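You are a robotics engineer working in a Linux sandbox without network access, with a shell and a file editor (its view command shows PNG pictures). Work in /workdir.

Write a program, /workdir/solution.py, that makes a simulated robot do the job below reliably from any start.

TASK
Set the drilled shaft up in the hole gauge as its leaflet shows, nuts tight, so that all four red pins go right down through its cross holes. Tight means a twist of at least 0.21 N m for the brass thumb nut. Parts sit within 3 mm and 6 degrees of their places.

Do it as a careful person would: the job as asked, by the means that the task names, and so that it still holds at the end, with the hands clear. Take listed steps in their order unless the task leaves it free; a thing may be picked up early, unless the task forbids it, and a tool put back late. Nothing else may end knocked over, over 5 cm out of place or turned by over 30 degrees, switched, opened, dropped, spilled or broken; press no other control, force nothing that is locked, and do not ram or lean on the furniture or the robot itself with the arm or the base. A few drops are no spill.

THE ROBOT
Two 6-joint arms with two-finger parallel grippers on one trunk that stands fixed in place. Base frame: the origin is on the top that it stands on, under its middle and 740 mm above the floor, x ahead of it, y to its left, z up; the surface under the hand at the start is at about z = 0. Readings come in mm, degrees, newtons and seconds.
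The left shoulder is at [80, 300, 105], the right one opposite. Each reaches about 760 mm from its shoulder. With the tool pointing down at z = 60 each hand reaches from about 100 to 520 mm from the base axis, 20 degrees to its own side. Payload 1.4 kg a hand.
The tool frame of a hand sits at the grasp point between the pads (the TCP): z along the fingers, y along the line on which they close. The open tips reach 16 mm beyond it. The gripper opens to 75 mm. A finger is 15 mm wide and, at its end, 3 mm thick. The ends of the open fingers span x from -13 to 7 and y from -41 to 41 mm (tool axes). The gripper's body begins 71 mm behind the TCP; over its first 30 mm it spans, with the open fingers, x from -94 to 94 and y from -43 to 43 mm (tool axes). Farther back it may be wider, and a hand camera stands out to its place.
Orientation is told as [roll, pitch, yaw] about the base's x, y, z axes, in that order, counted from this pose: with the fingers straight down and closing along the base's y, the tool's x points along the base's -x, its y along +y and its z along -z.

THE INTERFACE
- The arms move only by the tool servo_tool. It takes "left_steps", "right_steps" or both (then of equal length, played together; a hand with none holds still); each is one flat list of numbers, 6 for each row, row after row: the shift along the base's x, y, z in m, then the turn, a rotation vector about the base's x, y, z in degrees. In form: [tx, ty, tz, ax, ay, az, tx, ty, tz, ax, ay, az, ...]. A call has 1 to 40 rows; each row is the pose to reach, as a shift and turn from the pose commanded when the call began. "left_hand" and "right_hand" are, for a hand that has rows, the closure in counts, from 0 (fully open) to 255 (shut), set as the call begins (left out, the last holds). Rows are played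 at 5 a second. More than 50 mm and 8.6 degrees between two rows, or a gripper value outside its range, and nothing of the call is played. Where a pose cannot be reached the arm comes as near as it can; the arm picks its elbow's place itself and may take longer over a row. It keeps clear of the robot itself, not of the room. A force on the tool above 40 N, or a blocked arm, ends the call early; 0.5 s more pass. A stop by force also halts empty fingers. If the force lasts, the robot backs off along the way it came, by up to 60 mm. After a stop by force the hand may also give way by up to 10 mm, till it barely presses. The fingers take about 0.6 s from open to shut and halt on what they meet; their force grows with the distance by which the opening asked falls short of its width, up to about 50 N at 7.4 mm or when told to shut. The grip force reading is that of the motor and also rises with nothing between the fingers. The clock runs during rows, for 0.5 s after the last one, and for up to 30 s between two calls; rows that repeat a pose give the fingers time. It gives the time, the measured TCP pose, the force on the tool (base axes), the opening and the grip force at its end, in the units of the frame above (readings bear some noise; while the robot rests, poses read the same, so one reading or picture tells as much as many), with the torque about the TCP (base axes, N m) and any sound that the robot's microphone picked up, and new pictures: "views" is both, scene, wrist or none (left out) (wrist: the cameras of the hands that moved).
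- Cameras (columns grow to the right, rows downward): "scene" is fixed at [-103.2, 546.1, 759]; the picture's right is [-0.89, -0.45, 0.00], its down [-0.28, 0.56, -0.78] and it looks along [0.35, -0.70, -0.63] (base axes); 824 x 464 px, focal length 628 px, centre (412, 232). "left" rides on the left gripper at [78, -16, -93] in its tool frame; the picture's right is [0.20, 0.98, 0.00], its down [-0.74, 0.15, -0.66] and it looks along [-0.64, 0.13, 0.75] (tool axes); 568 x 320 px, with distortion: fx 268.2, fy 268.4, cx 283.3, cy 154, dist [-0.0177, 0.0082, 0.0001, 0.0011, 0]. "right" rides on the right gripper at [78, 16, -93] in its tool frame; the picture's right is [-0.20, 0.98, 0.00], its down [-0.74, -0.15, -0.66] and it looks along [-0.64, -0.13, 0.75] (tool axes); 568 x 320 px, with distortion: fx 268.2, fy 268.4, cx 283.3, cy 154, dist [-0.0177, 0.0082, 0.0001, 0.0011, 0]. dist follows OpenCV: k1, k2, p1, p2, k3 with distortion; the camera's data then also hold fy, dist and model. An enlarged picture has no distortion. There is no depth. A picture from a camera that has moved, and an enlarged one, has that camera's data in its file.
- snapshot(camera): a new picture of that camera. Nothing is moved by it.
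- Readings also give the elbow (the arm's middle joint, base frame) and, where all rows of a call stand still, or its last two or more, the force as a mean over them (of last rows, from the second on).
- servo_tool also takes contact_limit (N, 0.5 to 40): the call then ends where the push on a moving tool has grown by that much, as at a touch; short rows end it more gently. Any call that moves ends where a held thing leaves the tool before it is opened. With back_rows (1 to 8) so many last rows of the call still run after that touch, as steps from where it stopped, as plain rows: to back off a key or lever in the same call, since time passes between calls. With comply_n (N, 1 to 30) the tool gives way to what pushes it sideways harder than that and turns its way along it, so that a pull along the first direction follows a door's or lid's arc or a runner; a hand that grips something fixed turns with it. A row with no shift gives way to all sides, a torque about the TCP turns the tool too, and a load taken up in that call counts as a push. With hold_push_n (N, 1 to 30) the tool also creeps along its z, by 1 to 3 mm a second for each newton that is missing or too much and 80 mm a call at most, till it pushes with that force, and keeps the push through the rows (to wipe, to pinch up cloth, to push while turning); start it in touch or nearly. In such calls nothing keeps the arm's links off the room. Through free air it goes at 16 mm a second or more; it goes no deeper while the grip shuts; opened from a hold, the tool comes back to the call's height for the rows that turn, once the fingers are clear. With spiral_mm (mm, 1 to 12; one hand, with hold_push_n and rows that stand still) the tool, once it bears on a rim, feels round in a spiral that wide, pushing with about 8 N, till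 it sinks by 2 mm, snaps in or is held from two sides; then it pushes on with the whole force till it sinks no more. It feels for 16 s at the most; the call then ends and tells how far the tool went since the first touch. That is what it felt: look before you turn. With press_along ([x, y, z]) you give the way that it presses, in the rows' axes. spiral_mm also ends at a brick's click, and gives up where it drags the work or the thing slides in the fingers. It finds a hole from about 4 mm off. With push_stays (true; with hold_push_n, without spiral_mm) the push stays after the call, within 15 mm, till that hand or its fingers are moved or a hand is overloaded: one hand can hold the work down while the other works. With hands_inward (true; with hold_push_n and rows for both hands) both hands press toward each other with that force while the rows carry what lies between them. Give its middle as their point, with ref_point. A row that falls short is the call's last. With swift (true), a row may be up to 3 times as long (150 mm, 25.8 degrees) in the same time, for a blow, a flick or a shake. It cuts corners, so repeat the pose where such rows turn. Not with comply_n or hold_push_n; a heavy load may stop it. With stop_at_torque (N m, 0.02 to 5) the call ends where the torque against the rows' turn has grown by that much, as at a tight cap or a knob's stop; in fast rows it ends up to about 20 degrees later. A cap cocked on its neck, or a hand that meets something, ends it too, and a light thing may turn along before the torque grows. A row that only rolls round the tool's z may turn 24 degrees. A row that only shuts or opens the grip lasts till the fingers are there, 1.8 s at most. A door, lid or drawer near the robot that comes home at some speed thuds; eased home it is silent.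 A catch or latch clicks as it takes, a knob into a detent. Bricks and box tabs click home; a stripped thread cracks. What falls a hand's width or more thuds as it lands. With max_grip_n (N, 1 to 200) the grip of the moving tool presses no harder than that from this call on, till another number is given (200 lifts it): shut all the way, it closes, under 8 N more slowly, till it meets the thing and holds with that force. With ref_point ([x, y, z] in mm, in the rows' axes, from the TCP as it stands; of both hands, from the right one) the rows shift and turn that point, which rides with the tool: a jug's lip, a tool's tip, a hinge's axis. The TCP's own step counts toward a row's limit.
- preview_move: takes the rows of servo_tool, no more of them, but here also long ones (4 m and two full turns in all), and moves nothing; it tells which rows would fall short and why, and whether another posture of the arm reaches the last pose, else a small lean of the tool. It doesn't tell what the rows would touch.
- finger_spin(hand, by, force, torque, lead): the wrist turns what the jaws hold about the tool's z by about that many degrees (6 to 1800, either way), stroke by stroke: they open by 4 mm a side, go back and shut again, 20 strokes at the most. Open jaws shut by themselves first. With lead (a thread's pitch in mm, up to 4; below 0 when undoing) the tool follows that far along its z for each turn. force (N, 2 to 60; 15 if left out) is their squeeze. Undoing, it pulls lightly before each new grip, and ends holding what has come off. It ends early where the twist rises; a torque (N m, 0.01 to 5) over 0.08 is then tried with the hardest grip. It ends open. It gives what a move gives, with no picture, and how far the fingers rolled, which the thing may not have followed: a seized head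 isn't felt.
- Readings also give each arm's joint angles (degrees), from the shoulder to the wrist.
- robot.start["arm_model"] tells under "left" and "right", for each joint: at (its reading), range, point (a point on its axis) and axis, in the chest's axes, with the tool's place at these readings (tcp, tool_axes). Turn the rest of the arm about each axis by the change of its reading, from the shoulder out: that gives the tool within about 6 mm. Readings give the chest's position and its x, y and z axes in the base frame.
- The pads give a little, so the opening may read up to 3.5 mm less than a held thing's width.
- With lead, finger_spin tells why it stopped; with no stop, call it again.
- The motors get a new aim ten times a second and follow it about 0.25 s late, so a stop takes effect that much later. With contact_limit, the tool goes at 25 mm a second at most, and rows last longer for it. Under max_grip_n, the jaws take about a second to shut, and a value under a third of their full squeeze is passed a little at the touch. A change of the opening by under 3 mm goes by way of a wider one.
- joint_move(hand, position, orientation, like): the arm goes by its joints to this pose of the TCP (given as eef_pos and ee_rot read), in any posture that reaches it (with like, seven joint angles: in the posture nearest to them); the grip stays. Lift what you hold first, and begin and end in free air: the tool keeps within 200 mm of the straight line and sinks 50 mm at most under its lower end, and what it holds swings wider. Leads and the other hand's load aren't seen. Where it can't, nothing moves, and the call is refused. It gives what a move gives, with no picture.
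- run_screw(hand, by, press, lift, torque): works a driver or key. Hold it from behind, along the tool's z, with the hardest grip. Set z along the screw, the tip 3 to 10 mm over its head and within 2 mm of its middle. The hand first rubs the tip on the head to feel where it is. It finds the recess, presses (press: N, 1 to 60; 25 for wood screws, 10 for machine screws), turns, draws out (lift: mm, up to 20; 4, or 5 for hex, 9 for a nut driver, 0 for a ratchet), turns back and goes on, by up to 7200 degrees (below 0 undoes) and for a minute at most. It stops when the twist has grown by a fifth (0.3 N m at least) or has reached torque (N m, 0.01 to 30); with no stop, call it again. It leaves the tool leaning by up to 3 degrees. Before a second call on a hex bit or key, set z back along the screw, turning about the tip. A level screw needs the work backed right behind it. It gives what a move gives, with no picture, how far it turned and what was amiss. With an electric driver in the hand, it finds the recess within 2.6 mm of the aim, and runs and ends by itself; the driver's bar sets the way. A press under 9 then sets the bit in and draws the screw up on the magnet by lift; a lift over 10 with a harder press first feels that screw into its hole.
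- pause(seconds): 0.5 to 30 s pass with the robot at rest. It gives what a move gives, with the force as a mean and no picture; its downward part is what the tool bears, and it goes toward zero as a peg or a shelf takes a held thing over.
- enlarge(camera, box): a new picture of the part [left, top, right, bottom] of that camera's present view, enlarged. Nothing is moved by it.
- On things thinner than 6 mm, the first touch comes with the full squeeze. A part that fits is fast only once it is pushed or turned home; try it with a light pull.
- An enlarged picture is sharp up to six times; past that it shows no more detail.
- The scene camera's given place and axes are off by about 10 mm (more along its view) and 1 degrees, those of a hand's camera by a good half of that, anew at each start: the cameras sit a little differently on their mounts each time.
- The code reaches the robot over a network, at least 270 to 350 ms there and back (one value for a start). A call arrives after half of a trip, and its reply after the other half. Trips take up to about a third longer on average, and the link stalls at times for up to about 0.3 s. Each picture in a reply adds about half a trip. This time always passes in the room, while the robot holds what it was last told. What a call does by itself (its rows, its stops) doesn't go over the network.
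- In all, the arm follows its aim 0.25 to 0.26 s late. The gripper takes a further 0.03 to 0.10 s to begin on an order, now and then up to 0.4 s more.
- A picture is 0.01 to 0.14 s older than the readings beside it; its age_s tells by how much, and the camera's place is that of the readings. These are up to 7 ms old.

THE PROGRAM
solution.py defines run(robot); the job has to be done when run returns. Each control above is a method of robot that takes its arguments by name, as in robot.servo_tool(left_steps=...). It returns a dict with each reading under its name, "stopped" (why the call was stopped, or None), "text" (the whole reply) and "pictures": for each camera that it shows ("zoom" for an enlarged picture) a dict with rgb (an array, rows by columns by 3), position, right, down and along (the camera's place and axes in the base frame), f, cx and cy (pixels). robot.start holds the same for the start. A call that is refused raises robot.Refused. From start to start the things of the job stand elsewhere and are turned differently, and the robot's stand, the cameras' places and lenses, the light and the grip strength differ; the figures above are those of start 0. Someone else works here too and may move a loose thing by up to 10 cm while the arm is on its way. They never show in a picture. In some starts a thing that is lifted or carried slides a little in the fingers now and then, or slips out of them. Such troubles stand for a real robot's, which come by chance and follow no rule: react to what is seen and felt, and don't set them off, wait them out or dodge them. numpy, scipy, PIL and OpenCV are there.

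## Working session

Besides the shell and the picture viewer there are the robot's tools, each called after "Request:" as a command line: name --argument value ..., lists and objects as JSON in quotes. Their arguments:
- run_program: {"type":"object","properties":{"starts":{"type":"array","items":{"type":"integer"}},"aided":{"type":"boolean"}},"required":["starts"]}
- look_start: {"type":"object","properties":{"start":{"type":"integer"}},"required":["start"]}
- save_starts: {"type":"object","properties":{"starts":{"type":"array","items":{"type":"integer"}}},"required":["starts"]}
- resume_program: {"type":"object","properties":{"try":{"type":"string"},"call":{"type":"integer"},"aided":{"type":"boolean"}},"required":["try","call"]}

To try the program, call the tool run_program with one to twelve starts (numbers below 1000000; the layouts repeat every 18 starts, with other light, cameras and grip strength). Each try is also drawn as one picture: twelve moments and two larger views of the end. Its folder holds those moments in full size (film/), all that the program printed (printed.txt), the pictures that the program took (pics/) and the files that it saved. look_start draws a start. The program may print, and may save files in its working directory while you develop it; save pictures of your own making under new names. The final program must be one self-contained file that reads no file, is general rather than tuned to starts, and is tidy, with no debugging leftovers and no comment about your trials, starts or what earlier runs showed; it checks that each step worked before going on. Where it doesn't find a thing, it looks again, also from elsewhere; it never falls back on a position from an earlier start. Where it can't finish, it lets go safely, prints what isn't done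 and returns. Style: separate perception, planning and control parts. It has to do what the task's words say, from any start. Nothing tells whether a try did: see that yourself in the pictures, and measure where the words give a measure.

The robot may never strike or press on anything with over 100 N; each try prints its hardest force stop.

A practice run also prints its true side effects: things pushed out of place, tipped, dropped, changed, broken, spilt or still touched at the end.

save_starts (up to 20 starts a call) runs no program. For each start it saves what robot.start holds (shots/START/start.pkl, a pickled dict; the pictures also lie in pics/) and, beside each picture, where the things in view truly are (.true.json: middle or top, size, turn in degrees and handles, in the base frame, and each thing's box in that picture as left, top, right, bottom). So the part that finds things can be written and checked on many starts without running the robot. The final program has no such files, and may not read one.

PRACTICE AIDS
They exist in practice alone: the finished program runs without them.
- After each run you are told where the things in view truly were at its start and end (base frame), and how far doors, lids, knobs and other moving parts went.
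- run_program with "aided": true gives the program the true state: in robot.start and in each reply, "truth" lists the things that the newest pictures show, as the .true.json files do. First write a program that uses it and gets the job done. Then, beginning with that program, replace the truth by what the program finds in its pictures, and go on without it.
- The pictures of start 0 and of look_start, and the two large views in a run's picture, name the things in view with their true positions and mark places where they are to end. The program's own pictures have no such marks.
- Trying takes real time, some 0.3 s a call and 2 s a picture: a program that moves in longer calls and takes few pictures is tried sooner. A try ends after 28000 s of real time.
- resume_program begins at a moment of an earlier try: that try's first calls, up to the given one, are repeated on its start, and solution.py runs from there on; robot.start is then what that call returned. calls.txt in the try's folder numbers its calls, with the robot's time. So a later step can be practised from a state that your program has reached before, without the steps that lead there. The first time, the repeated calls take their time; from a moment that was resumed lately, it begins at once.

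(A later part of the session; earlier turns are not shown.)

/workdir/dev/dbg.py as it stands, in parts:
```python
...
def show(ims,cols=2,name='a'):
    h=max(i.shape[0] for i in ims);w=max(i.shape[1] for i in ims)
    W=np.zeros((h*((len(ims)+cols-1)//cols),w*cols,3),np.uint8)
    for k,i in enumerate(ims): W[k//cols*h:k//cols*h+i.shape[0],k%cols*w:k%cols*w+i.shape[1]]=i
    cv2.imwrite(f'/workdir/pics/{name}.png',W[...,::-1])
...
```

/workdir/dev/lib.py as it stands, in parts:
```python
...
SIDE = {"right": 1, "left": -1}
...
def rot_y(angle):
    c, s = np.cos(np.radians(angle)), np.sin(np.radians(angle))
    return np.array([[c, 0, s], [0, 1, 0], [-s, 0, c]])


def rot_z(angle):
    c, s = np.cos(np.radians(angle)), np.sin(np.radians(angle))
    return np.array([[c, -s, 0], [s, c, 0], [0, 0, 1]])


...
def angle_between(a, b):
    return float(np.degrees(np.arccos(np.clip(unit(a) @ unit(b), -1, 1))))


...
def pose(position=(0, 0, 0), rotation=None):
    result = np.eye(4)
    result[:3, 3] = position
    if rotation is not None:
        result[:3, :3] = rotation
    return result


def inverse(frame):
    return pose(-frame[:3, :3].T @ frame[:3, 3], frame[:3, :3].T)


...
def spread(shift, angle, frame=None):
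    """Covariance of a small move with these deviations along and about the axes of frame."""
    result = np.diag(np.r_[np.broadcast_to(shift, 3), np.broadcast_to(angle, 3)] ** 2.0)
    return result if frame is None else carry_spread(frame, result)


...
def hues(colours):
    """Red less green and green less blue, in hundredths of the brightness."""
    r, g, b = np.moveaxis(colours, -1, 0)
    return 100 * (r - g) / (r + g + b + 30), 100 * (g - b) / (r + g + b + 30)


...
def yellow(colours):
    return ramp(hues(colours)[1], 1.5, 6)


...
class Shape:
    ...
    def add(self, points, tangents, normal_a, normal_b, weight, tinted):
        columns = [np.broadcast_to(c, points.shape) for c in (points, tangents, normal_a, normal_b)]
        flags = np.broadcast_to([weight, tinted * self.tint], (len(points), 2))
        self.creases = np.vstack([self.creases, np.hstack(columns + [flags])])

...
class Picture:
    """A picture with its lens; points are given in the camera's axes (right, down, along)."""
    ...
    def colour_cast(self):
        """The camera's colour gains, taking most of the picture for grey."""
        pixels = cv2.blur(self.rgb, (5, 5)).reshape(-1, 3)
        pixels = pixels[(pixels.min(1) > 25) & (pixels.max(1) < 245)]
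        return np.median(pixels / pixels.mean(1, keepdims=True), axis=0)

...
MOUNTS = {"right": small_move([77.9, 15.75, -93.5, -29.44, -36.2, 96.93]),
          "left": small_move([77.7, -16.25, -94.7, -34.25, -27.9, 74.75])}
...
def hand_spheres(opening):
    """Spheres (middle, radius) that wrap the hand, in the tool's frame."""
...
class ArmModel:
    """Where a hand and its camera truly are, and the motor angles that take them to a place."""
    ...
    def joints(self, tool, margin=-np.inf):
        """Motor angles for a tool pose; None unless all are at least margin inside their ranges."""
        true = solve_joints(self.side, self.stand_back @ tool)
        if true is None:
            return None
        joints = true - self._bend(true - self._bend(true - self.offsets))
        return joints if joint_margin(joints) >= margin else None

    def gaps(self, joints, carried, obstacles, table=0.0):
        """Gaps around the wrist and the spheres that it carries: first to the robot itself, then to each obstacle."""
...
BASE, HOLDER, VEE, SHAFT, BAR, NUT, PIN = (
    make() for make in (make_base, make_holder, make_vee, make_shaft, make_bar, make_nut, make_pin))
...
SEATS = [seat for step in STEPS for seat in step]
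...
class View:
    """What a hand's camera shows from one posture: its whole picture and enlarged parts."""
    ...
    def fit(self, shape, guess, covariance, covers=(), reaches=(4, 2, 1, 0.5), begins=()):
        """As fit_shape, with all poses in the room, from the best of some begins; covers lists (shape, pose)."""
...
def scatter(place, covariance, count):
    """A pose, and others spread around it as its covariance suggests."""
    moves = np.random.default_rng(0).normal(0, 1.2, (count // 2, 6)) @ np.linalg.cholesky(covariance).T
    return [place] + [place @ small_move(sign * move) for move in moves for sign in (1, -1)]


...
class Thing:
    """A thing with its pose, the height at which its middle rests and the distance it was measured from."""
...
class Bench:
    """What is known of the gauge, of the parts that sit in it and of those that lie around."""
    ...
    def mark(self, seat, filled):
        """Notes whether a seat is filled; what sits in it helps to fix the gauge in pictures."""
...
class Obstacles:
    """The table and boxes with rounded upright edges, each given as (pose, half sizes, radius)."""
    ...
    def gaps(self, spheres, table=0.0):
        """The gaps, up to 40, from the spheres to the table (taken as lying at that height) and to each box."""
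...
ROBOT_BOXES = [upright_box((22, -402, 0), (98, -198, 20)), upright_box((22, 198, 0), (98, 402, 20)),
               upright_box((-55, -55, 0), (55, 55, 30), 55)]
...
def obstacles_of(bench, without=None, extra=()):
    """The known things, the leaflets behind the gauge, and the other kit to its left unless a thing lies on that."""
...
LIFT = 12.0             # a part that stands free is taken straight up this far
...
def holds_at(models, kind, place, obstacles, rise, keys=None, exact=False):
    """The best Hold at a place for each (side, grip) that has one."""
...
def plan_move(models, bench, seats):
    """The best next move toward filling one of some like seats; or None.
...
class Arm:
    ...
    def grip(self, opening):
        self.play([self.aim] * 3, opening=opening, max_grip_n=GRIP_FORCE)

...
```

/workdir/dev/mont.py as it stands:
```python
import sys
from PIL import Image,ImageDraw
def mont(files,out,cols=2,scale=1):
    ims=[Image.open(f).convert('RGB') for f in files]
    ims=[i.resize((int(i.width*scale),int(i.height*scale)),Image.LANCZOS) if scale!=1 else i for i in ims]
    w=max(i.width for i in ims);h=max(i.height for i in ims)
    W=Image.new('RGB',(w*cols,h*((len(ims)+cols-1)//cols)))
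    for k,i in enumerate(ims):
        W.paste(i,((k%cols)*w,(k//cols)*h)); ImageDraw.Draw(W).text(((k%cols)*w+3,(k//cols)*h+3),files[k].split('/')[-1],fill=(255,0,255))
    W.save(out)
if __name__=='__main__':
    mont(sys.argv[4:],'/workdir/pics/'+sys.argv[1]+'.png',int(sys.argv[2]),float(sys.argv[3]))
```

```bash
cd /workdir; ls runs/043_start159/pics | grep png | tr '\n' ' ' | sed 's/.png//g' | cut -c1-3500; echo; ls runs/043_start169/pics | grep png | tail -50 | tr '\n' ' '; cat runs/043_start169/pics/$(ls runs/043_start169/pics | grep json | tail -1)
```

```text
000_left 000_right 000_scene 002_right 005_left 006_right 008_right 009_right 011_right 012_right 014_right 015_right 017_right 018_right 020_right 021_right 023_right 026_left 028_left 032_left 033_left 035_left 037_left 038_left 040_left 041_left 043_left 044_left 048_right 049_zoom 050_zoom 051_zoom 053_zoom 054_zoom 055_zoom 056_zoom 057_right 059_zoom 060_zoom 061_zoom 064_left 065_zoom 067_zoom 068_left 069_zoom 070_zoom 071_zoom 072_zoom 073_zoom 074_zoom 076_zoom 077_zoom 078_left 079_zoom 080_zoom 081_left 083_zoom 084_zoom 085_zoom 088_right 089_zoom 090_zoom 091_right 092_zoom 094_zoom 095_right 096_zoom 098_right 100_zoom 102_right 103_zoom 104_right 106_zoom 107_right 108_zoom 109_right 110_zoom 111_right 113_zoom 114_right 115_zoom 116_right 117_zoom 118_right 119_zoom 123_right 124_zoom 125_right 126_zoom 127_right 129_right 130_zoom 131_right 132_zoom 133_zoom 134_right 135_zoom 136_zoom 138_right 139_zoom 141_right 143_zoom 145_right 146_zoom 149_right 150_zoom 152_right 153_zoom 154_right 156_zoom 157_right 158_zoom 159_right 160_zoom 161_right 162_zoom 163_right 164_zoom 165_right 167_zoom 170_right 171_zoom 173_left 175_zoom 177_left 179_left 180_zoom 181_left 182_zoom 184_left 185_zoom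 186_left 187_zoom 188_left 189_zoom 190_left 191_zoom 192_left 193_zoom 194_left 196_zoom 199_left 200_zoom 202_right 203_zoom 206_right 208_right 209_zoom 213_right 214_right 216_zoom 217_right 218_zoom 224_right 225_right 226_zoom 227_right 228_zoom 229_right 230_zoom 233_right 235_right 236_zoom 237_right 238_zoom 239_right 240_zoom 241_right 242_zoom 243_right 245_zoom 246_right 247_zoom 250_right 251_zoom 252_right 253_zoom 254_right 255_zoom 256_right 259_left 260_left 261_left 262_left 263_left 265_left 266_left 267_left 268_zoom 269_left 270_left 272_left 273_left 274_left 275_zoom 276_zoom 277_zoom 278_left 279_zoom 280_left 282_zoom 283_left 284_left 285_zoom 286_left 287_zoom 288_left 290_zoom 291_left 292_zoom 293_left 294_zoom 295_left 296_left 297_left 299_zoom 300_zoom 301_zoom 302_left 303_zoom 304_left 305_left 306_zoom 307_left 308_zoom 309_left 311_left 312_zoom 313_left 314_left 315_left 316_zoom 317_left 318_zoom 319_left 320_left 323_right 324_right 325_zoom 326_zoom 327_zoom 328_right 329_zoom 330_zoom 331_right 332_zoom 333_right 336_left 337_zoom 338_left 339_left 340_left 341_left 342_left 344_left 345_left 346_zoom 347_zoom 348_left 349_left 350_zoom 351_left 352_left 353_zoom 354_zoom 355_zoom 356_left 358_zoom 360_right 361_zoom 362_zoom 363_zoom 364_zoom 365_right 366_zoom 367_zoom 368_right 369_zoom 370_zoom 371_right 373_zoom 375_left 376_zoom 378_left 379_left 381_left 382_zoom 383_left 384_zoom 385_left 386_zoom 387_left 388_zoom 389_left 390_zoom 393_left 394_zoom 399_left 401_right 402_zoom 403_right 405_left 406_left 407_left 409_left 410_left 411_zoom 412_left 413_left 414_zoom 415_left 416_zoom 417_zoom 418_left 419_left 420_left 422_left 423_zoom 424_left 425_zoom 426_left 427_zoom 428_left 429_zoom 431_right 432_zoom 433_right 434_zoom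 437_left 438_left 439_zoom 440_left 441_left 442_zoom 443_left 444_zoom 445_left 446_left 447_zoom 448_left 449_zoom 450_left 451_left 453_zoom 454_left 455_zoom 456_zoom 457_zoom 458_left 459_left 460_zoom 461_left 462_left 463_zoom 464_zoom 465_left 466_left 467_zoom 468_left 470_zoom 471_left 472_zoom 473_left 474_zoom 475_left 476_left 477_zoom 478_left 479_zoom 480_left 481_left 482_zoom 483_left 484_left 485_left 487_left 488_left 489_left 490_zoom 491_left

533_zoom.png 534_right.png 535_zoom.png 536_right.png 537_zoom.png 540_right.png 542_zoom.png 544_left.png 545_zoom.png 546_zoom.png 547_left.png 548_zoom.png 549_zoom.png 550_left.png 551_zoom.png 552_zoom.png 553_left.png 554_zoom.png 555_zoom.png 556_left.png 557_zoom.png 558_zoom.png 559_left.png 561_zoom.png 562_zoom.png 563_left.png 564_zoom.png 565_zoom.png 566_left.png 567_zoom.png 568_zoom.png 569_left.png 570_zoom.png 571_zoom.png 572_left.png 573_zoom.png 574_zoom.png 575_left.png 576_zoom.png 577_zoom.png 578_left.png 579_zoom.png 580_zoom.png 581_zoom.png 582_left.png 584_zoom.png 585_zoom.png 586_left.png 587_zoom.png 588_zoom.png {"position": [208.8, 161.2, 255.4], "right": [-0.9062, 0.4014, -0.1331], "down": [0.3344, 0.8728, 0.3555], "along": [0.2589, 0.2776, -0.9251], "f": 839.6, "cx": -158.9, "cy": 337.5, "age_s": 0.029}
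```

View /workdir/runs/043_start159/film.png

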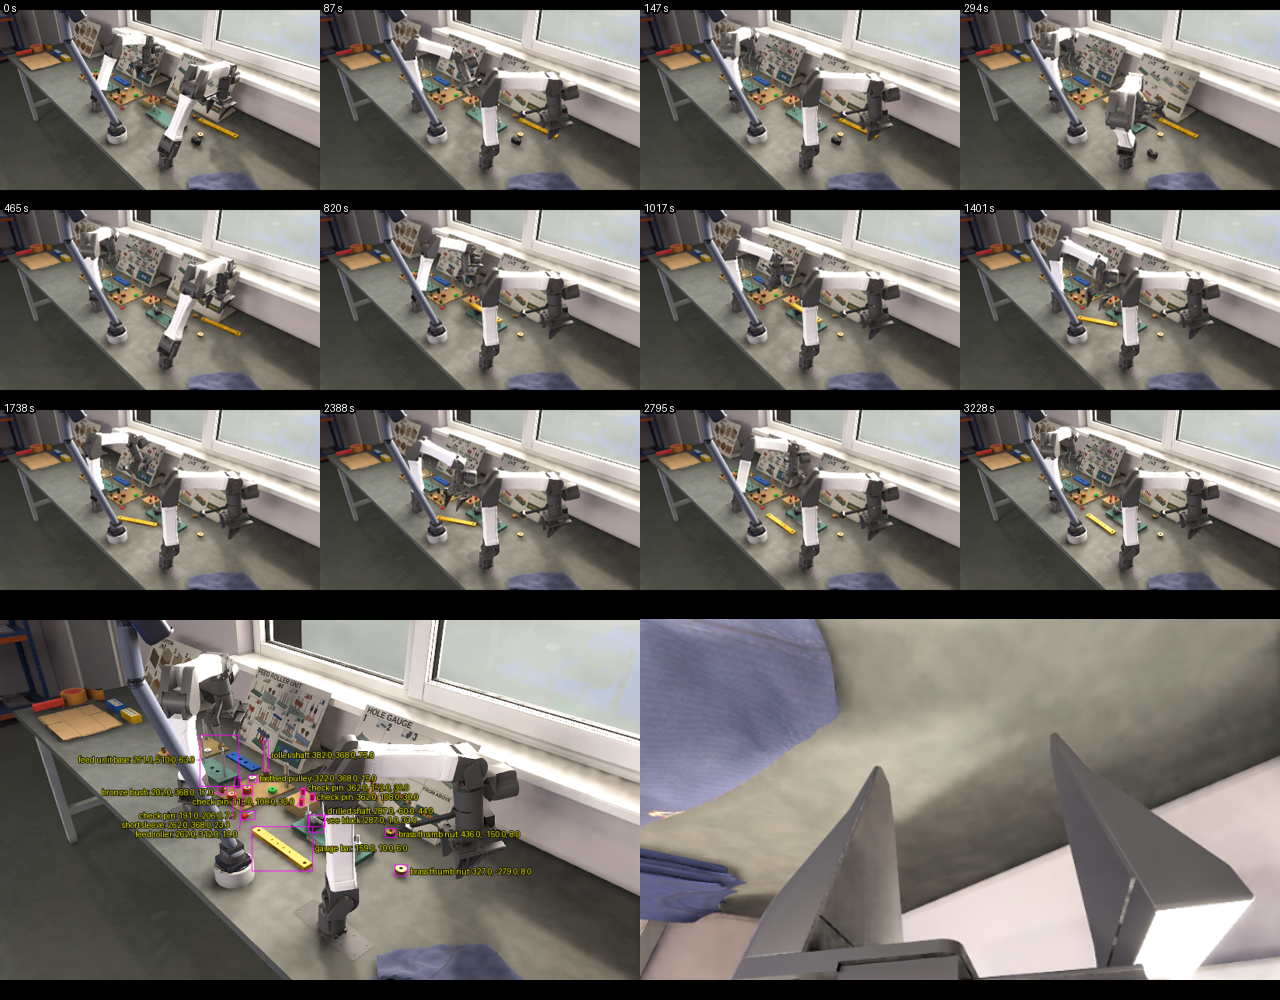

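```bash
cd /workdir/dev; P=/workdir/runs/043_start159/pics; python3 mont.py a 3 0.85 $P/250_right.png $P/254_right.png $P/259_left.png $P/274_left.png $P/371_right.png $P/378_left.png $P/381_left.png $P/389_left.png $P/393_left.png $P/401_right.png $P/405_left.png $P/410_left.png $P/424_left.png $P/431_right.png $P/448_left.png; sed -n 1,110p src/20_shape.py
```

```text
# ======================================================================================
# Perception: shapes, pictures and the fitting of shapes to edges
# ======================================================================================

def hues(colours):
    """Red less green and green less blue, in hundredths of the brightness."""
    r, g, b = np.moveaxis(colours, -1, 0)
    return 100 * (r - g) / (r + g + b + 30), 100 * (g - b) / (r + g + b + 30)


def teal(colours):
    return ramp(-hues(colours)[0], 2.5, 8)


def red(colours):
    warm, yellowish = hues(colours)
    return ramp(warm - np.abs(yellowish), 5, 13)


def yellow(colours):
    return ramp(hues(colours)[1], 1.5, 6)


def wood(colours):
    return ramp(hues(colours)[1], 1.2, 3.5)


def unwooden(colours):
    return 1 - wood(colours)


def slate(colours):
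    warm, yellowish = hues(colours)
    return ramp(-yellowish, 0.8, 2.2) * ramp(warm, -6, -3)


def brass(colours):
    bright = ramp(colours.mean(-1) / np.median(colours.mean(-1)), 1.15, 1.4)
    return np.maximum(yellow(colours), bright * (1 - teal(colours)))


def gleam(colours):
    """Narrow streaks of a picture that are brighter than what lies beside them."""
    return ramp(cv2.morphologyEx(colours.mean(-1), cv2.MORPH_TOPHAT, np.ones((15, 15))), 8, 30)


def lit(colours):
    return ramp(colours.mean(-1), 40, 120)


OUTLINE_TINTS = [None, teal, red, yellow, lit]


class Shape:
    """The edges that a rigid thing shows, and the convex solids with which it hides others."""

    def __init__(self, tint=None, pitch=2.0, roughness=0.4):
        self.tint, self.pitch, self.roughness = OUTLINE_TINTS.index(tint), pitch, roughness
        self.creases = np.empty((0, 14))    # point, tangent, two face normals, weight, tint
        self.cones, self.solids, self.corners = [], [], np.empty((0, 3))

    def add(self, points, tangents, normal_a, normal_b, weight, tinted):
        columns = [np.broadcast_to(c, points.shape) for c in (points, tangents, normal_a, normal_b)]
        flags = np.broadcast_to([weight, tinted * self.tint], (len(points), 2))
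        self.creases = np.vstack([self.creases, np.hstack(columns + [flags])])

    def _shares(self, length, least=2):
        count = max(least, int(length / self.pitch + 0.37))
        return (np.arange(count)[:, None] + 0.5) / count

    def edge(self, a, b, normal_a, normal_b, weight=1.0):
        a, b = np.asarray(a, float), np.asarray(b, float)
        trim = min(0.8 / norm(b - a), 0.2)
        shares = trim + (1 - 2 * trim) * self._shares(norm(b - a))
        self.add(a + shares * (b - a), unit(b - a), unit(normal_a), unit(normal_b), weight, True)

    def ring(self, frame, radius, height, normal_a, normal_b, weight=1.0, tinted=False):
        """A circle about frame's z; its faces' normals are given as (radial, axial)."""
        angles = 2 * np.pi * self._shares(2 * np.pi * radius, 12)
        radial = np.cos(angles) * frame[:3, 0] + np.sin(angles) * frame[:3, 1]
        axis = frame[:3, 2]
        normals = [unit(n[0] * radial + n[1] * axis) for n in (normal_a, normal_b)]
        self.add(frame[:3, 3] + radius * radial + height * axis, np.cross(axis, radial), *normals, weight, tinted)

    def solid(self, corners):
        corners = np.asarray(corners, float)
        planes = ConvexHull(corners).equations
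        self.solids.append(planes[np.unique(planes.round(4), axis=0, return_index=True)[1]])
        self.corners = np.vstack([self.corners, corners])

    def prism(self, frame, outline, low, high, weight=1.0):
        """Edges of an anticlockwise outline drawn out along frame's z."""
        outline = np.asarray(outline, float)
        axis = frame[:3, 2]
        bottom, top = (carry(frame, np.c_[outline, np.full(len(outline), h)]) for h in (low, high))
        normals = unit(np.cross(np.roll(bottom, -1, axis=0) - bottom, axis))
        for i in range(len(outline)):
            self.edge(bottom[i - 1], bottom[i], normals[i - 1], -axis, weight)
            self.edge(top[i - 1], top[i], normals[i - 1], axis, weight)
            self.edge(bottom[i], top[i], normals[i - 1], normals[i], weight)

    def block(self, low, high, foot=1.0):
        """A box; foot weighs its lower edges, which shadows blur where it stands on something."""
        first = len(self.creases)
        self.prism(pose(), [(low[0], low[1]), (high[0], low[1]), (high[0], high[1]), (low[0], high[1])],
                   low[2], high[2])
        added = self.creases[first:]
        added[added[:, 2] < low[2] + 0.01, 12] *= foot
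        self.solid(list(itertools.product(*zip(low, high))))
```

View /workdir/pics/a.png

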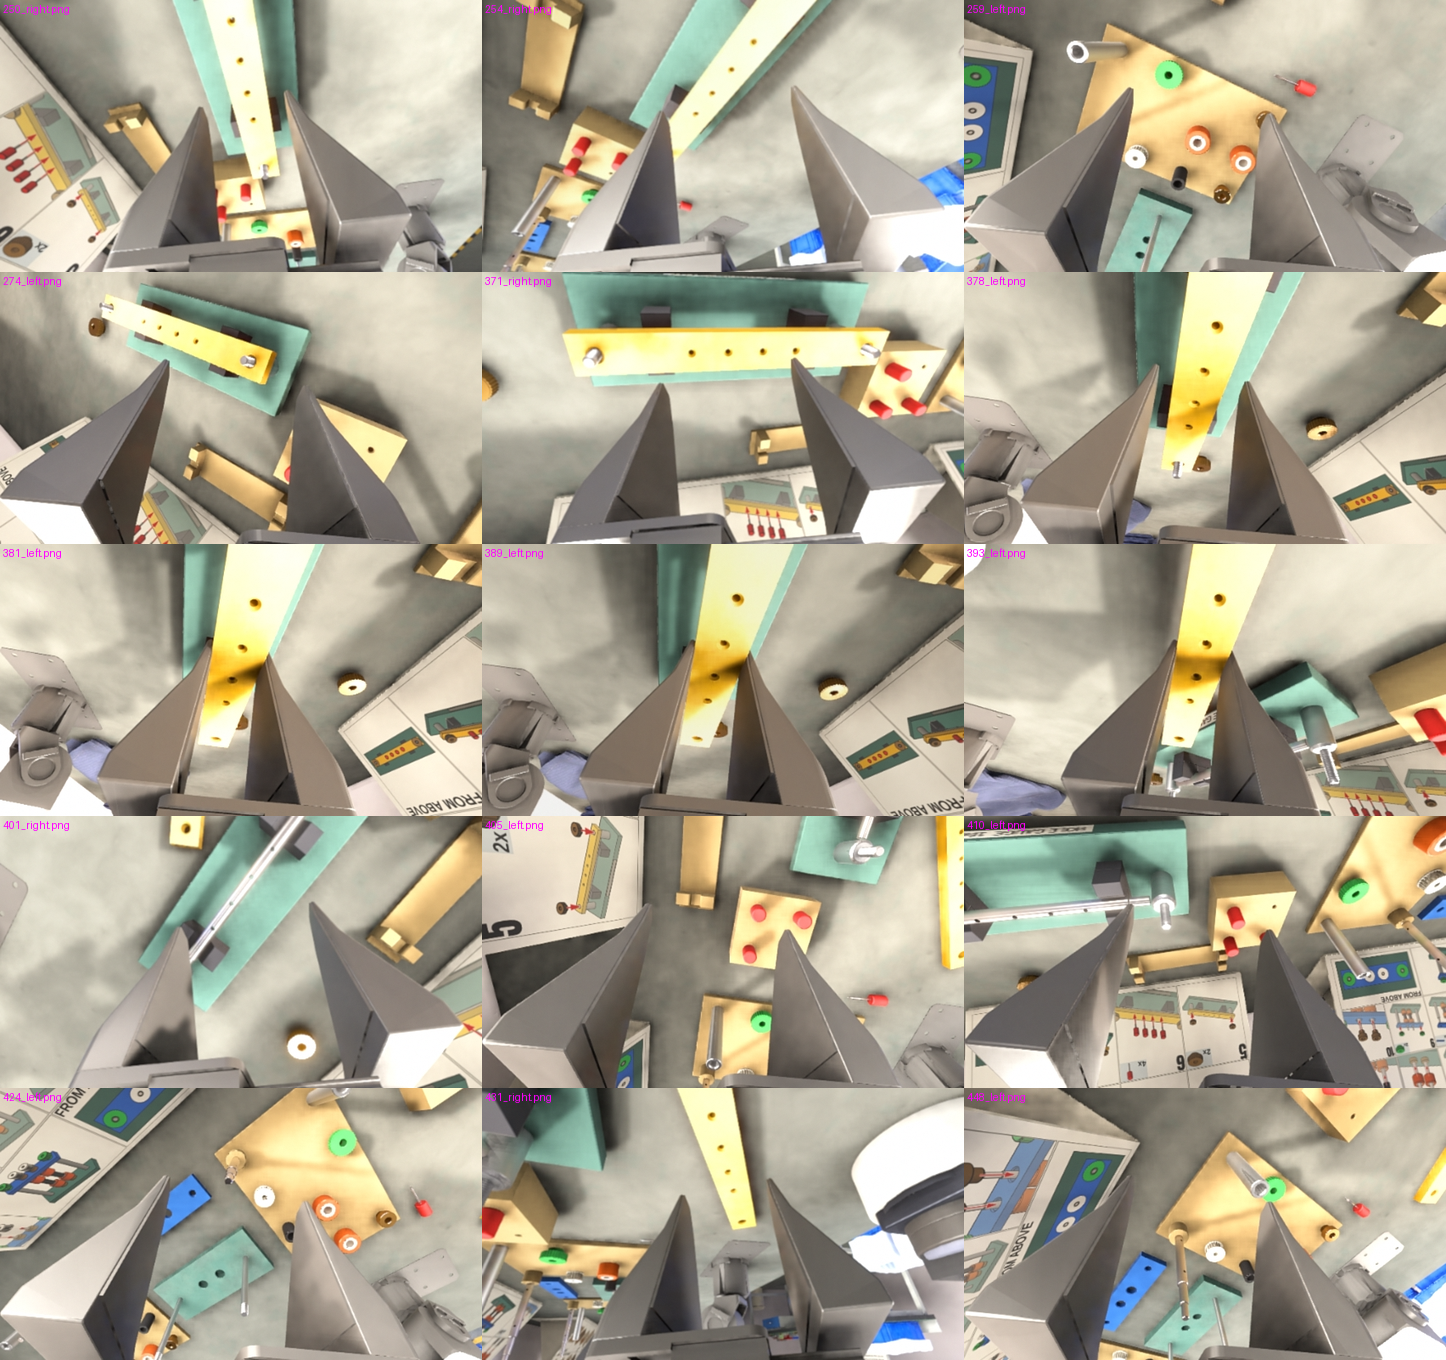

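```bash
cd /workdir/dev; sed -n 165,330p src/20_shape.py; cat dbg.py
```

```text
            share = (margin - planes[:, 3] - planes[:, :3] @ eye) / rate
            enter = np.where(rate < 0, share, 0).max(1)
            hidden |= enter < np.where(rate > 0, share, 1).min(1)
        return hidden


class Picture:
    """A picture with its lens; points are given in the camera's axes (right, down, along)."""

    def __init__(self, data, cast=np.ones(3)):
        self.rgb = np.minimum(np.asarray(data["rgb"])[..., :3] / cast, 255 / max(cast)).astype(np.float32)
        self.size = np.array(self.rgb.shape[1::-1])
        self.focal = np.array([data["f"], data.get("fy", data["f"])], float)
        self.centre = np.array([data["cx"], data["cy"]], float) - 0.5
        self.dist = np.asarray(data.get("dist", np.zeros(5)), float)

    def colour_cast(self):
        """The camera's colour gains, taking most of the picture for grey."""
        pixels = cv2.blur(self.rgb, (5, 5)).reshape(-1, 3)
        pixels = pixels[(pixels.min(1) > 25) & (pixels.max(1) < 245)]
        return np.median(pixels / pixels.mean(1, keepdims=True), axis=0)

    def _distort(self, flat):
        k1, k2, p1, p2, k3 = self.dist
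        x, y = flat[..., 0], flat[..., 1]
        r2 = np.minimum(x * x + y * y, 3.0)
        scale = 1 + r2 * (k1 + r2 * (k2 + r2 * k3))
        return np.stack([x * scale + 2 * p1 * x * y + p2 * (r2 + 2 * x * x),
                         y * scale + p1 * (r2 + 2 * y * y) + 2 * p2 * x * y], -1)

    def project(self, points):
        points = np.asarray(points, float)
        flat = np.clip(points[..., :2] / np.maximum(points[..., 2:], 1e-3), -9, 9)
        return self._distort(flat) * self.focal + self.centre

    def rays(self, pixels):
        flat = bent = (np.asarray(pixels, float) - self.centre) / self.focal
        for _ in range(3):
            flat = flat + bent - self._distort(flat)
        return np.concatenate([flat, np.ones_like(flat[..., :1])], -1)

    def contains(self, pixels, border=0):
        return np.all((pixels >= border) & (pixels <= self.size - 1 - border), axis=-1)

    def sample(self, pixels):
        pixels = np.asarray(pixels, np.float32)
        return cv2.remap(self.rgb, pixels[..., 0], pixels[..., 1], cv2.INTER_LINEAR, borderMode=cv2.BORDER_REPLICATE)


def mean_picture(pictures):
    mean = copy.copy(pictures[0])
    mean.rgb = np.mean([picture.rgb for picture in pictures], axis=0)
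    return mean


class Fit:
    """A shape's pose, the share and the weight of its edges that a picture bears out, and the share in sight."""

    def __init__(self, place, score=0.0, support=0.0, seen=0.0):
        self.pose, self.score, self.support, self.seen = place, score, support, seen

    @property
    def merit(self):
        return self.support * self.score


class EdgeMatches:
    """For the visible edge points of a shape, the strongest picture edges across each of them."""

    CANDIDATES = 3

    def __init__(self, shape, place, pictures, covers, reach):
        eye = inverse(place)[:3, 3]
        edges = shape.edges_from(eye)
        points = carry(place, edges[:, :3])
        free = ~shape.hides(eye, edges[:, :3], -0.3) & (points[:, 2] > 15)
        total = max(edges[free, 9].sum(), 1e-6)
        for cover, cover_place, margin in covers:
            back = inverse(cover_place)
            free[free] = ~cover.hides(back[:3, 3], carry(back, points[free]), margin)
        parts = []
        for picture in sorted(pictures, key=lambda p: -p.focal[0]):
            inside = free & picture.contains(picture.project(points), 3)
            if inside.any():
                parts.append(self._search(place, picture, edges[inside], reach))
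                free &= ~inside
        self.count = sum(len(part[0]) for part in parts)
        if self.count:
            (self.points, self.planes, self.offsets, self.strengths, self.weights, self.scales,
             self.spans) = (np.concatenate(column) for column in zip(*parts))
            self.seen = self.weights.sum() / total

    def _search(self, place, picture, edges, reach):
        points = carry(place, edges[:, :3])
        pixels = picture.project(points)
        along = unit(picture.project(carry(place, edges[:, :3] + 0.1 * edges[:, 3:6])) - pixels)
        across = along[:, ::-1] * (-1, 1)
        outward = picture.project(carry(place, edges[:, :3] + 0.1 * edges[:, 6:9])) - pixels
        across *= np.where(np.sum(across * outward, 1) < 0, -1, 1)[:, None]
        scales = picture.focal[0] / points[:, 2]
        span = float(np.clip(reach * np.median(scales), 2.0, 120.0))
        step = max(0.5, span / 30)
        offsets = step * np.arange(-int(span / step) - 5, int(span / step) + 6)
        lines = pixels[:, None] + offsets[:, None] * across[:, None]
        colours = sum(picture.sample(lines + side * along[:, None]) for side in (-1.2, 0, 1.2)) / 3
        change = np.zeros(colours.shape[:2], np.float32)
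        change[:, 2:-2] = np.linalg.norm(colours[:, 4:] + colours[:, 3:-1] - colours[:, 1:-3] - colours[:, :-4], axis=2)
        strength = change / (change + 30 + 0.15 * colours.mean(2))
        strength *= change > 9
        for index in np.unique(edges[edges[:, 10] > 0, 10]):
            rows = edges[:, 10] == index
            tint = OUTLINE_TINTS[int(index)](colours[rows])
            drop = (tint[:, :-10] + tint[:, 2:-8] - tint[:, 8:-2] - tint[:, 10:]) / 2
            strength[rows, 5:-5] *= np.clip(0.15 + 1.5 * drop, 0.03, 1)
        middle = change[:, 5:-5]
        before, after = change[:, 4:-6], change[:, 6:-4]
        peaks = np.where((middle >= before) & (middle > after) & picture.contains(lines[:, 5:-5], 1),
                         strength[:, 5:-5], 0)
        best = np.argsort(-peaks, axis=1)[:, :self.CANDIDATES]
        fraction = 0.5 * (before - after) / np.minimum(before - 2 * middle + after, -1e-6)
        found = offsets[5:-5][best] + step * np.clip(np.take_along_axis(fraction, best, 1), -1, 1)
        # Each search line is turned into a plane through the eye, so that residuals need no lens.
        planes = unit(np.cross(points, edges[:, 3:6] @ place[:3, :3].T))
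        per_pixel = np.sum(planes * (picture.rays(pixels + across) - picture.rays(pixels)), 1)
        planes /= np.where(np.abs(per_pixel) < 1e-9, 1e-9, per_pixel)[:, None]
        return (edges[:, :3], planes, found, np.take_along_axis(peaks, best, 1), edges[:, 9], scales,
                np.full(len(edges), span))

    def linearise(self, place):
        """Offsets of the shape's edges along the search lines, and their change with a small move."""
        points = carry(place, self.points)
        now = np.sum(self.planes * points, 1) / points[:, 2]
        slope = ((self.planes - now[:, None] * Z) / points[:, 2:]) @ place[:3, :3]
        return now, np.c_[slope, np.radians(np.cross(self.points, slope))]

    def weigh(self, now, width):
        """Residuals to the likeliest candidates, and the belief in each of them."""
        misses = self.offsets - now[:, None]
        likely = self.strengths / (1 + (misses / width[:, None]) ** 2) ** 2
        best = likely.argmax(1)[:, None]
        return np.take_along_axis(misses, best, 1)[:, 0], likely.max(1)


def fit_shape(shape, guess, covariance, pictures, covers=(), reaches=(4, 2, 1, 0.5), begin=None):
    """Moves a shape from its guessed pose before the camera onto the edges in the pictures.

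    covers lists (shape, pose, margin) of what may hide it; reaches are the search distances by round.
    """
    place = guess if begin is None else begin
    prior = np.linalg.inv(covariance)
    for reach in reaches:
        matches = EdgeMatches(shape, place, pictures, covers, reach)
        if matches.count < 6:
            return Fit(guess)
        for share in (0.8, 0.55, 0.35, 0.25):
            now, slopes = matches.linearise(place)
            width = np.maximum(share * matches.spans, 0.7)
            misses, belief = matches.weigh(now, width)
            weights = matches.weights * belief / (width ** 2 + (0.15 * matches.scales) ** 2)
            information = slopes.T @ (slopes * weights[:, None]) + prior
            pull = slopes.T @ (weights * misses) - prior @ as_move(inverse(guess) @ place)
            place = place @ small_move(np.linalg.solve(information, pull))
    belief = matches.weigh(matches.linearise(place)[0], np.maximum(1.2, shape.roughness * matches.scales))[1]
    support = float(matches.weights @ np.minimum(belief / 0.4, 1))
    return Fit(place, support / matches.weights.sum(), support, matches.seen)

from lib import *
import pickle,json,glob
np.set_printoptions(precision=2,suppress=True,linewidth=180)
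def draw(pic,items,scale=2,covers=()):
    im=cv2.resize(pic.rgb.astype(np.uint8),None,fx=scale,fy=scale,interpolation=cv2.INTER_CUBIC)
    for it in items:
        sh,T=it[:2]; col=it[2] if len(it)>2 else (255,0,255)
        eye=inverse(T)[:3,3];e=sh.edges_from(eye);P=carry(T,e[:,:3]);f=~sh.hides(eye,e[:,:3],-.3)&(P[:,2]>10)
        for c,cp,m in covers:
            b=inverse(cp);f&=~c.hides(b[:3,3],carry(b,P),m)
        for u in (pic.project(P[f])+.5)*scale-.5:
            cv2.circle(im,(int(u[0]*16),int(u[1]*16)),12,col,-1,cv2.LINE_AA,4)
    return im
def show(ims,cols=2,name='a'):
    h=max(i.shape[0] for i in ims);w=max(i.shape[1] for i in ims)
    W=np.zeros((h*((len(ims)+cols-1)//cols),w*cols,3),np.uint8)
    for k,i in enumerate(ims): W[k//cols*h:k//cols*h+i.shape[0],k%cols*w:k%cols*w+i.shape[1]]=i
    cv2.imwrite(f'/workdir/pics/{name}.png',W[...,::-1])
def readpose(d,h): return pose(d[h+'_eef_pos'],Rotation.from_euler('xyz',d[h+'_ee_rot'],degrees=True).as_matrix()@DOWN)
def readq(d,h): return np.array(d[h+'_joint angles'])[[0,1,3,4,5,6]]
def bundle(build,par,free,obs,iters=4,reach=(2,1,.6,.5),psig=None,verbose=True):
    """obs: list of dict(T,guess,cov,pics,covers,arg)"""
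    par=dict(par);par0=dict(par)
    for it in range(iters):
        n=len(free);A=np.diag([1/(psig or {}).get(k,5.)**2 for k in free]);b=-A@np.array([par[k]-par0[k] for k in free]);sc=[];cache={}
        for o in obs:
            arg=o.get('arg')
            if arg not in cache: cache[arg]=(build(par,arg),[build({**par,k:par[k]+1e-4},arg) for k in free])
            sh,shs=cache[arg]
            f=fit_shape(sh,o['guess'],o['cov'],o['pics'],o.get('covers',()),reach,begin=o['T']);o['T']=f.pose;o['fit']=f;sc.append(f.score)
            m=EdgeMatches(sh,f.pose,o['pics'],o.get('covers',()),reach[-1]*(2 if it<iters-2 else 1))
            if m.count<6: continue
            now,J=m.linearise(f.pose);w=np.maximum(.4*m.spans,.8);r,bel=m.weigh(now,w);W=m.weights*bel/w**2
            eye=inverse(f.pose)[:3,3];e0=sh.edges_from(eye)
            D=[]
            for s2 in shs:
                e1=s2.edges_from(eye)
                D.append(np.sum(J[:,:3]*(e1-e0)[m.indices,:3],1)/1e-4 if len(e1)==len(e0) else np.zeros(len(J)))
            D=np.array(D).T;P=np.linalg.inv(o['cov'])
            H=J.T@(J*W[:,None])+P;g=J.T@(W*r)-P@as_move(inverse(o['guess'])@f.pose);B=D.T@(J*W[:,None])
            A+=D.T@(D*W[:,None])-B@np.linalg.solve(H,B.T);b+=D.T@(W*r)-B@np.linalg.solve(H,g)
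        d=np.linalg.solve(A,b)
        for k,x in zip(free,d): par[k]+=float(x)
    if verbose: print('score %.2f'%np.mean(sc),' '.join('%s=%.2f(%.2f)'%(k,par[k],s) for k,s in zip(free,np.sqrt(np.diag(np.linalg.inv(A))))))
    return par
```

```bash
cd /workdir/dev; P=/workdir/runs/043_start169/pics; Q=/workdir/runs/043_start159/pics; python3 mont.py a 3 0.85 $P/544_left.png $P/545_zoom.png $P/546_zoom.png $P/586_left.png $P/587_zoom.png $P/588_zoom.png $Q/251_zoom.png $Q/252_right.png $Q/253_zoom.png $Q/390_zoom.png $Q/399_left.png $Q/433_right.png
```

```text
(no output)
```

View /workdir/pics/a.png

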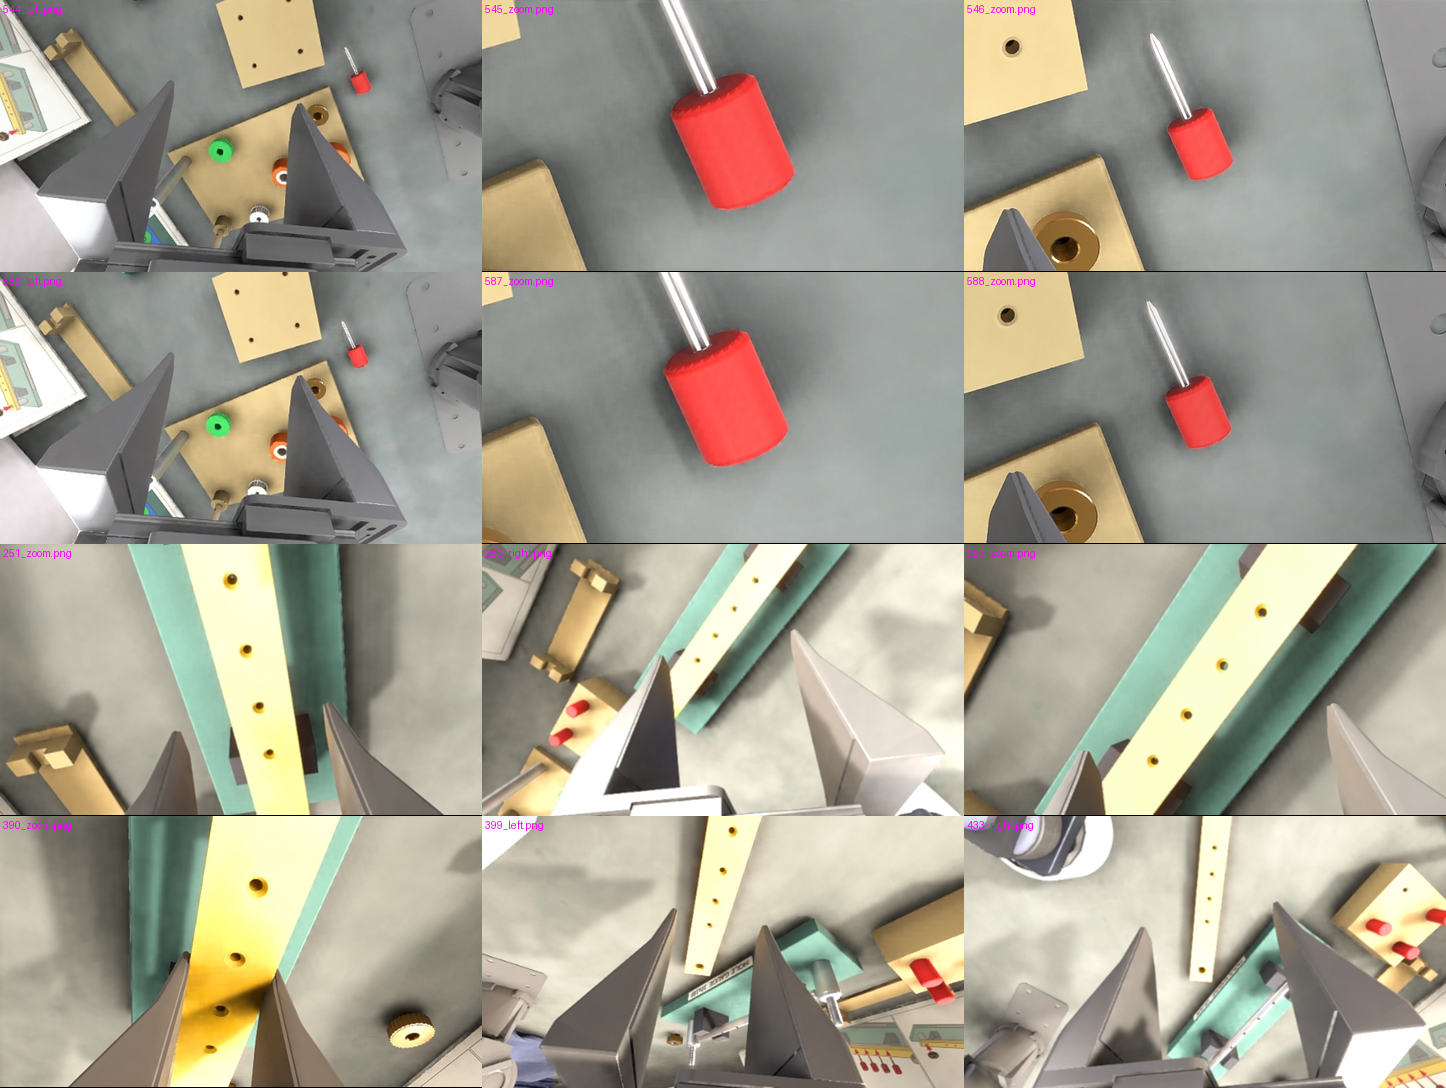

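```bash
cd /workdir/dev; cat > t_159.py <<'E'
from dbg import *
import lib,sys
from PIL import Image
D='/workdir/runs/043_start159/pics/'
def data(n):
    d=json.load(open(D+n+'.json'));d['rgb']=np.array(Image.open(D+n+'.png'));return d
cast={}
for s,n in(('right','006_right'),('left','005_left')):
    n={'right':'002_right','left':'005_left'}[s]
    c=Picture(data('000_'+s)).colour_cast();cast[s]=c*Picture(data(n),c).colour_cast()
class M:
    def __init__(s,side,T): s.side,s.T,s.mount=side,T,MOUNTS[side]
    def camera(s,j): return s.T
FR=pose((286.5,-60,0),rot_z(-90))
def view(n):
    d=data(n);s=n.split('_')[1];u,_,v=np.linalg.svd(np.array([d['right'],d['down'],d['along']]).T)
    m=M(s,pose(d['position'],u@v));V=View(Picture(d,cast[s]),m,None,75,None);V.zoom=lambda *a:None
    c=spread(14,3);f=V.fit(BASE.shape,FR,c,(),(16,8,4,2.5,1.5),scatter(FR,c,40))
    if f.score>.55 and f.seen>.3: m.T=FR@inverse(f.pose)@m.T
    return V,f
if __name__=='__main__':
    print(cast);ims=[]
    for n,px in(('252_right',(300,60)),('254_right',(300,60)),('433_right',(290,80)),('399_left',(275,80)),('431_right',(300,70)),('371_right',(200,90))):
        d=data(n);V,f=view(n);p=V.pictures[0]
        print(n,d['rgb'][px[1],px[0]],p.rgb[px[1],px[0]],hues(p.rgb[px[1],px[0]])[1],'own cast',Picture(d).colour_cast(),'base %.2f %.2f'%(f.score,f.seen))
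        ims+=[np.minimum(p.rgb,255).astype(np.uint8),np.dstack([255*yellow(cv2.blur(p.rgb,(3,3)))]*3).astype(np.uint8)]
    show([cv2.resize(i,None,fx=.66,fy=.66) for i in ims],4)
E
python3 t_159.py
cat > t_169.py <<'E'
from dbg import *
import lib,time
def setup(x,y,yaw):
    b=Bench(pose((286.5,-60,0),rot_z(-90)))
    for s in SEATS:
        if s.name!='pin 3': b.mark(s,True)
    t=Thing(PIN,pose((x,y,7),rot_z(yaw)@rot_y(90))@pose(5*Z));b.loose=[t,Thing(HOLDER,pose((256,156,0),rot_z(82)))]
    return b,t
models={s:ArmModel(s) for s in SIDE};seat=[s for s in SEATS if s.name=='pin 3']
if __name__=='__main__':
  for yaw in(85,95,105):
    b,t=setup(152,230,yaw);t0=time.time()
    print(yaw,t.heart,'takes',len(holds_at(models,PIN,t.pose,obstacles_of(b,t),LIFT)),'without obstacles',[(k[0],round(h.cost),round(angle_between((h.pose@k[1].tool)[:3,2],-Z)),models[k[0]].joints(h.pose@k[1].tool).round(),models[k[0]].gaps(models[k[0]].joints(h.pose@k[1].tool),hand_spheres(21),obstacles_of(b,t)).round()[:9]) for k,h in holds_at(models,PIN,t.pose,Obstacles(ROBOT_BOXES),LIFT).items()][:4])
    m=plan_move(models,b,seat);print(m and (m.side,m.cost,m.grip.width,m.put.pose[:3,3]),time.time()-t0)
E
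python3 t_169.py; python3 - <<'E'
import json,glob
seen=set()
for f in glob.glob('/workdir/shots/*/**/*.true.json',recursive=True)[:80]:
    d=json.load(open(f));d=d if isinstance(d,list) else d.get('things',d)
    for t in d:
        n=t.get('name')
        if n not in seen: seen.add(n);print({k:v for k,v in t.items() if k in('name','size','middle','top')})
E
```

```text
{'right': array([1.05, 1.  , 0.94], dtype=float32), 'left': array([1.05, 1.02, 0.94], dtype=float32)}
252_right [254 255 231] [242.72 243.68 243.68] 0.0 own cast [1.04 1.02 0.94] base 0.62 0.53
254_right [252 255 225] [240.81 243.68 239.16] 0.6001354 own cast [1.04 1.02 0.94] base 0.65 0.49
433_right [255 255 227] [243.68 243.68 241.28] 0.31596866 own cast [1.04 1.02 0.94] base 0.68 0.30
399_left [255 255 206] [242.75 242.75 218.96] 3.238386 own cast [1.06 1.02 0.92] base 0.48 0.65
431_right [254 254 186] [242.72 243.68 197.7 ] 6.4383583 own cast [1.04 1.02 0.94] base 0.85 0.30
371_right [254 254 163] [242.72 243.68 173.26] 10.211398 own cast [1.04 1.02 0.94] base 0.47 0.91
85 [153.31 244.94   7.  ] takes 0 without obstacles [('left', 27, 18, array([ 26., -17., 144.,  64.,  75., -69.]), array([ 18.,  -0.,  40.,  40.,  40.,  40., -20.,  40., -27.])), ('left', 60, 0, array([ 46., -28., 151.,  58.,  89., -49.]), array([  3.,   1.,  40.,  34.,  40.,  40., -15.,  40., -10.])), ('left', 25, 15, array([ 36., -12., 143.,  63.,  82., -60.]), array([ 24.,  -0.,  40.,  40.,  40.,  40., -18.,  40.,  -9.])), ('left', 18, 15, array([ 58., -12., 146.,  59.,  98., -37.]), array([ 10.,   1.,  40.,  27.,  40.,  40., -15.,  40.,  19.]))]
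None 8.836947441101074
95 [150.69 244.94   7.  ] takes 0 without obstacles [('left', 27, 18, array([ 23., -19., 146.,  62.,  74., -62.]), array([ 15.,  -0.,  40.,  38.,  40.,  40., -16.,  40., -31.])), ('left', 71, 0, array([ 45., -27., 150.,  57.,  89., -40.]), array([  1.,   1.,  40.,  34.,  40.,  40., -12.,  40., -12.])), ('left', 24, 15, array([ 33., -13., 143.,  62.,  80., -53.]), array([ 23.,  -0.,  40.,  38.,  40.,  40., -16.,  40., -14.])), ('left', 24, 21, array([ 44.,  -1., 139.,  64.,  88., -44.]), array([ 25.,  -0.,  40.,  38.,  40.,  40., -16.,  40.,  15.]))]
None 9.199731588363647
105 [148.12 244.49   7.  ] takes 0 without obstacles [('left', 54, 18, array([ 21., -21., 147.,  61.,  73., -54.]), array([  6.,  -0.,  40.,  35.,  40.,  40., -14.,  40., -25.])), ('left', 48, 15, array([ 30., -14., 144.,  61.,  79., -46.]), array([  7.,  -0.,  40.,  34.,  40.,  40., -15.,  40., -18.])), ('left', 25, 21, array([ 40.,  -1., 138.,  64.,  86., -38.]), array([ 12.,  -0.,  40.,  34.,  40.,  40., -14.,  40.,  10.]))]
None 10.01628303527832
{'name': 'vee block', 'size': [20.0, 46.0, 30.0]}
{'name': 'drilled shaft', 'size': [180.0, 10.0, 10.0]}
{'name': 'gauge bar', 'size': [232.0, 28.0, 12.0]}
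{'name': 'check pin', 'size': [14.0, 14.0, 50.0]}
{'name': 'brass thumb nut', 'size': [30.0, 30.0, 16.0]}
{'name': 'long pillar', 'size': [16.0, 16.0, 88.0]}
{'name': 'roller shaft', 'size': [10.0, 10.0, 130.0]}
{'name': 'toothed pulley', 'size': [26.0, 26.0, 14.0]}
{'name': 'kitting board', 'size': [152.0, 224.0, 33.0]}
{'name': 'feed roller', 'size': [30.0, 30.0, 22.0]}
{'name': 'pin holder', 'size': [80.0, 80.0, 35.0]}
{'name': 'top plate', 'size': [164.0, 40.0, 10.0]}
{'name': 'single shaft rest', 'size': [144.0, 40.0, 23.0]}
{'name': 'hole gauge base', 'size': [250.0, 90.0, 77.0]}
{'name': 'short sleeve', 'size': [18.0, 18.0, 30.0]}
{'name': 'thumb nut', 'size': [30.0, 30.0, 16.0]}
{'name': 'bronze bush', 'size': [22.0, 22.0, 18.0]}
{'name': 'feed roller leaflet', 'size': [420.0, 193.0, 265.0]}
{'name': 'feed unit base', 'size': [180.0, 80.0, 126.0]}
```

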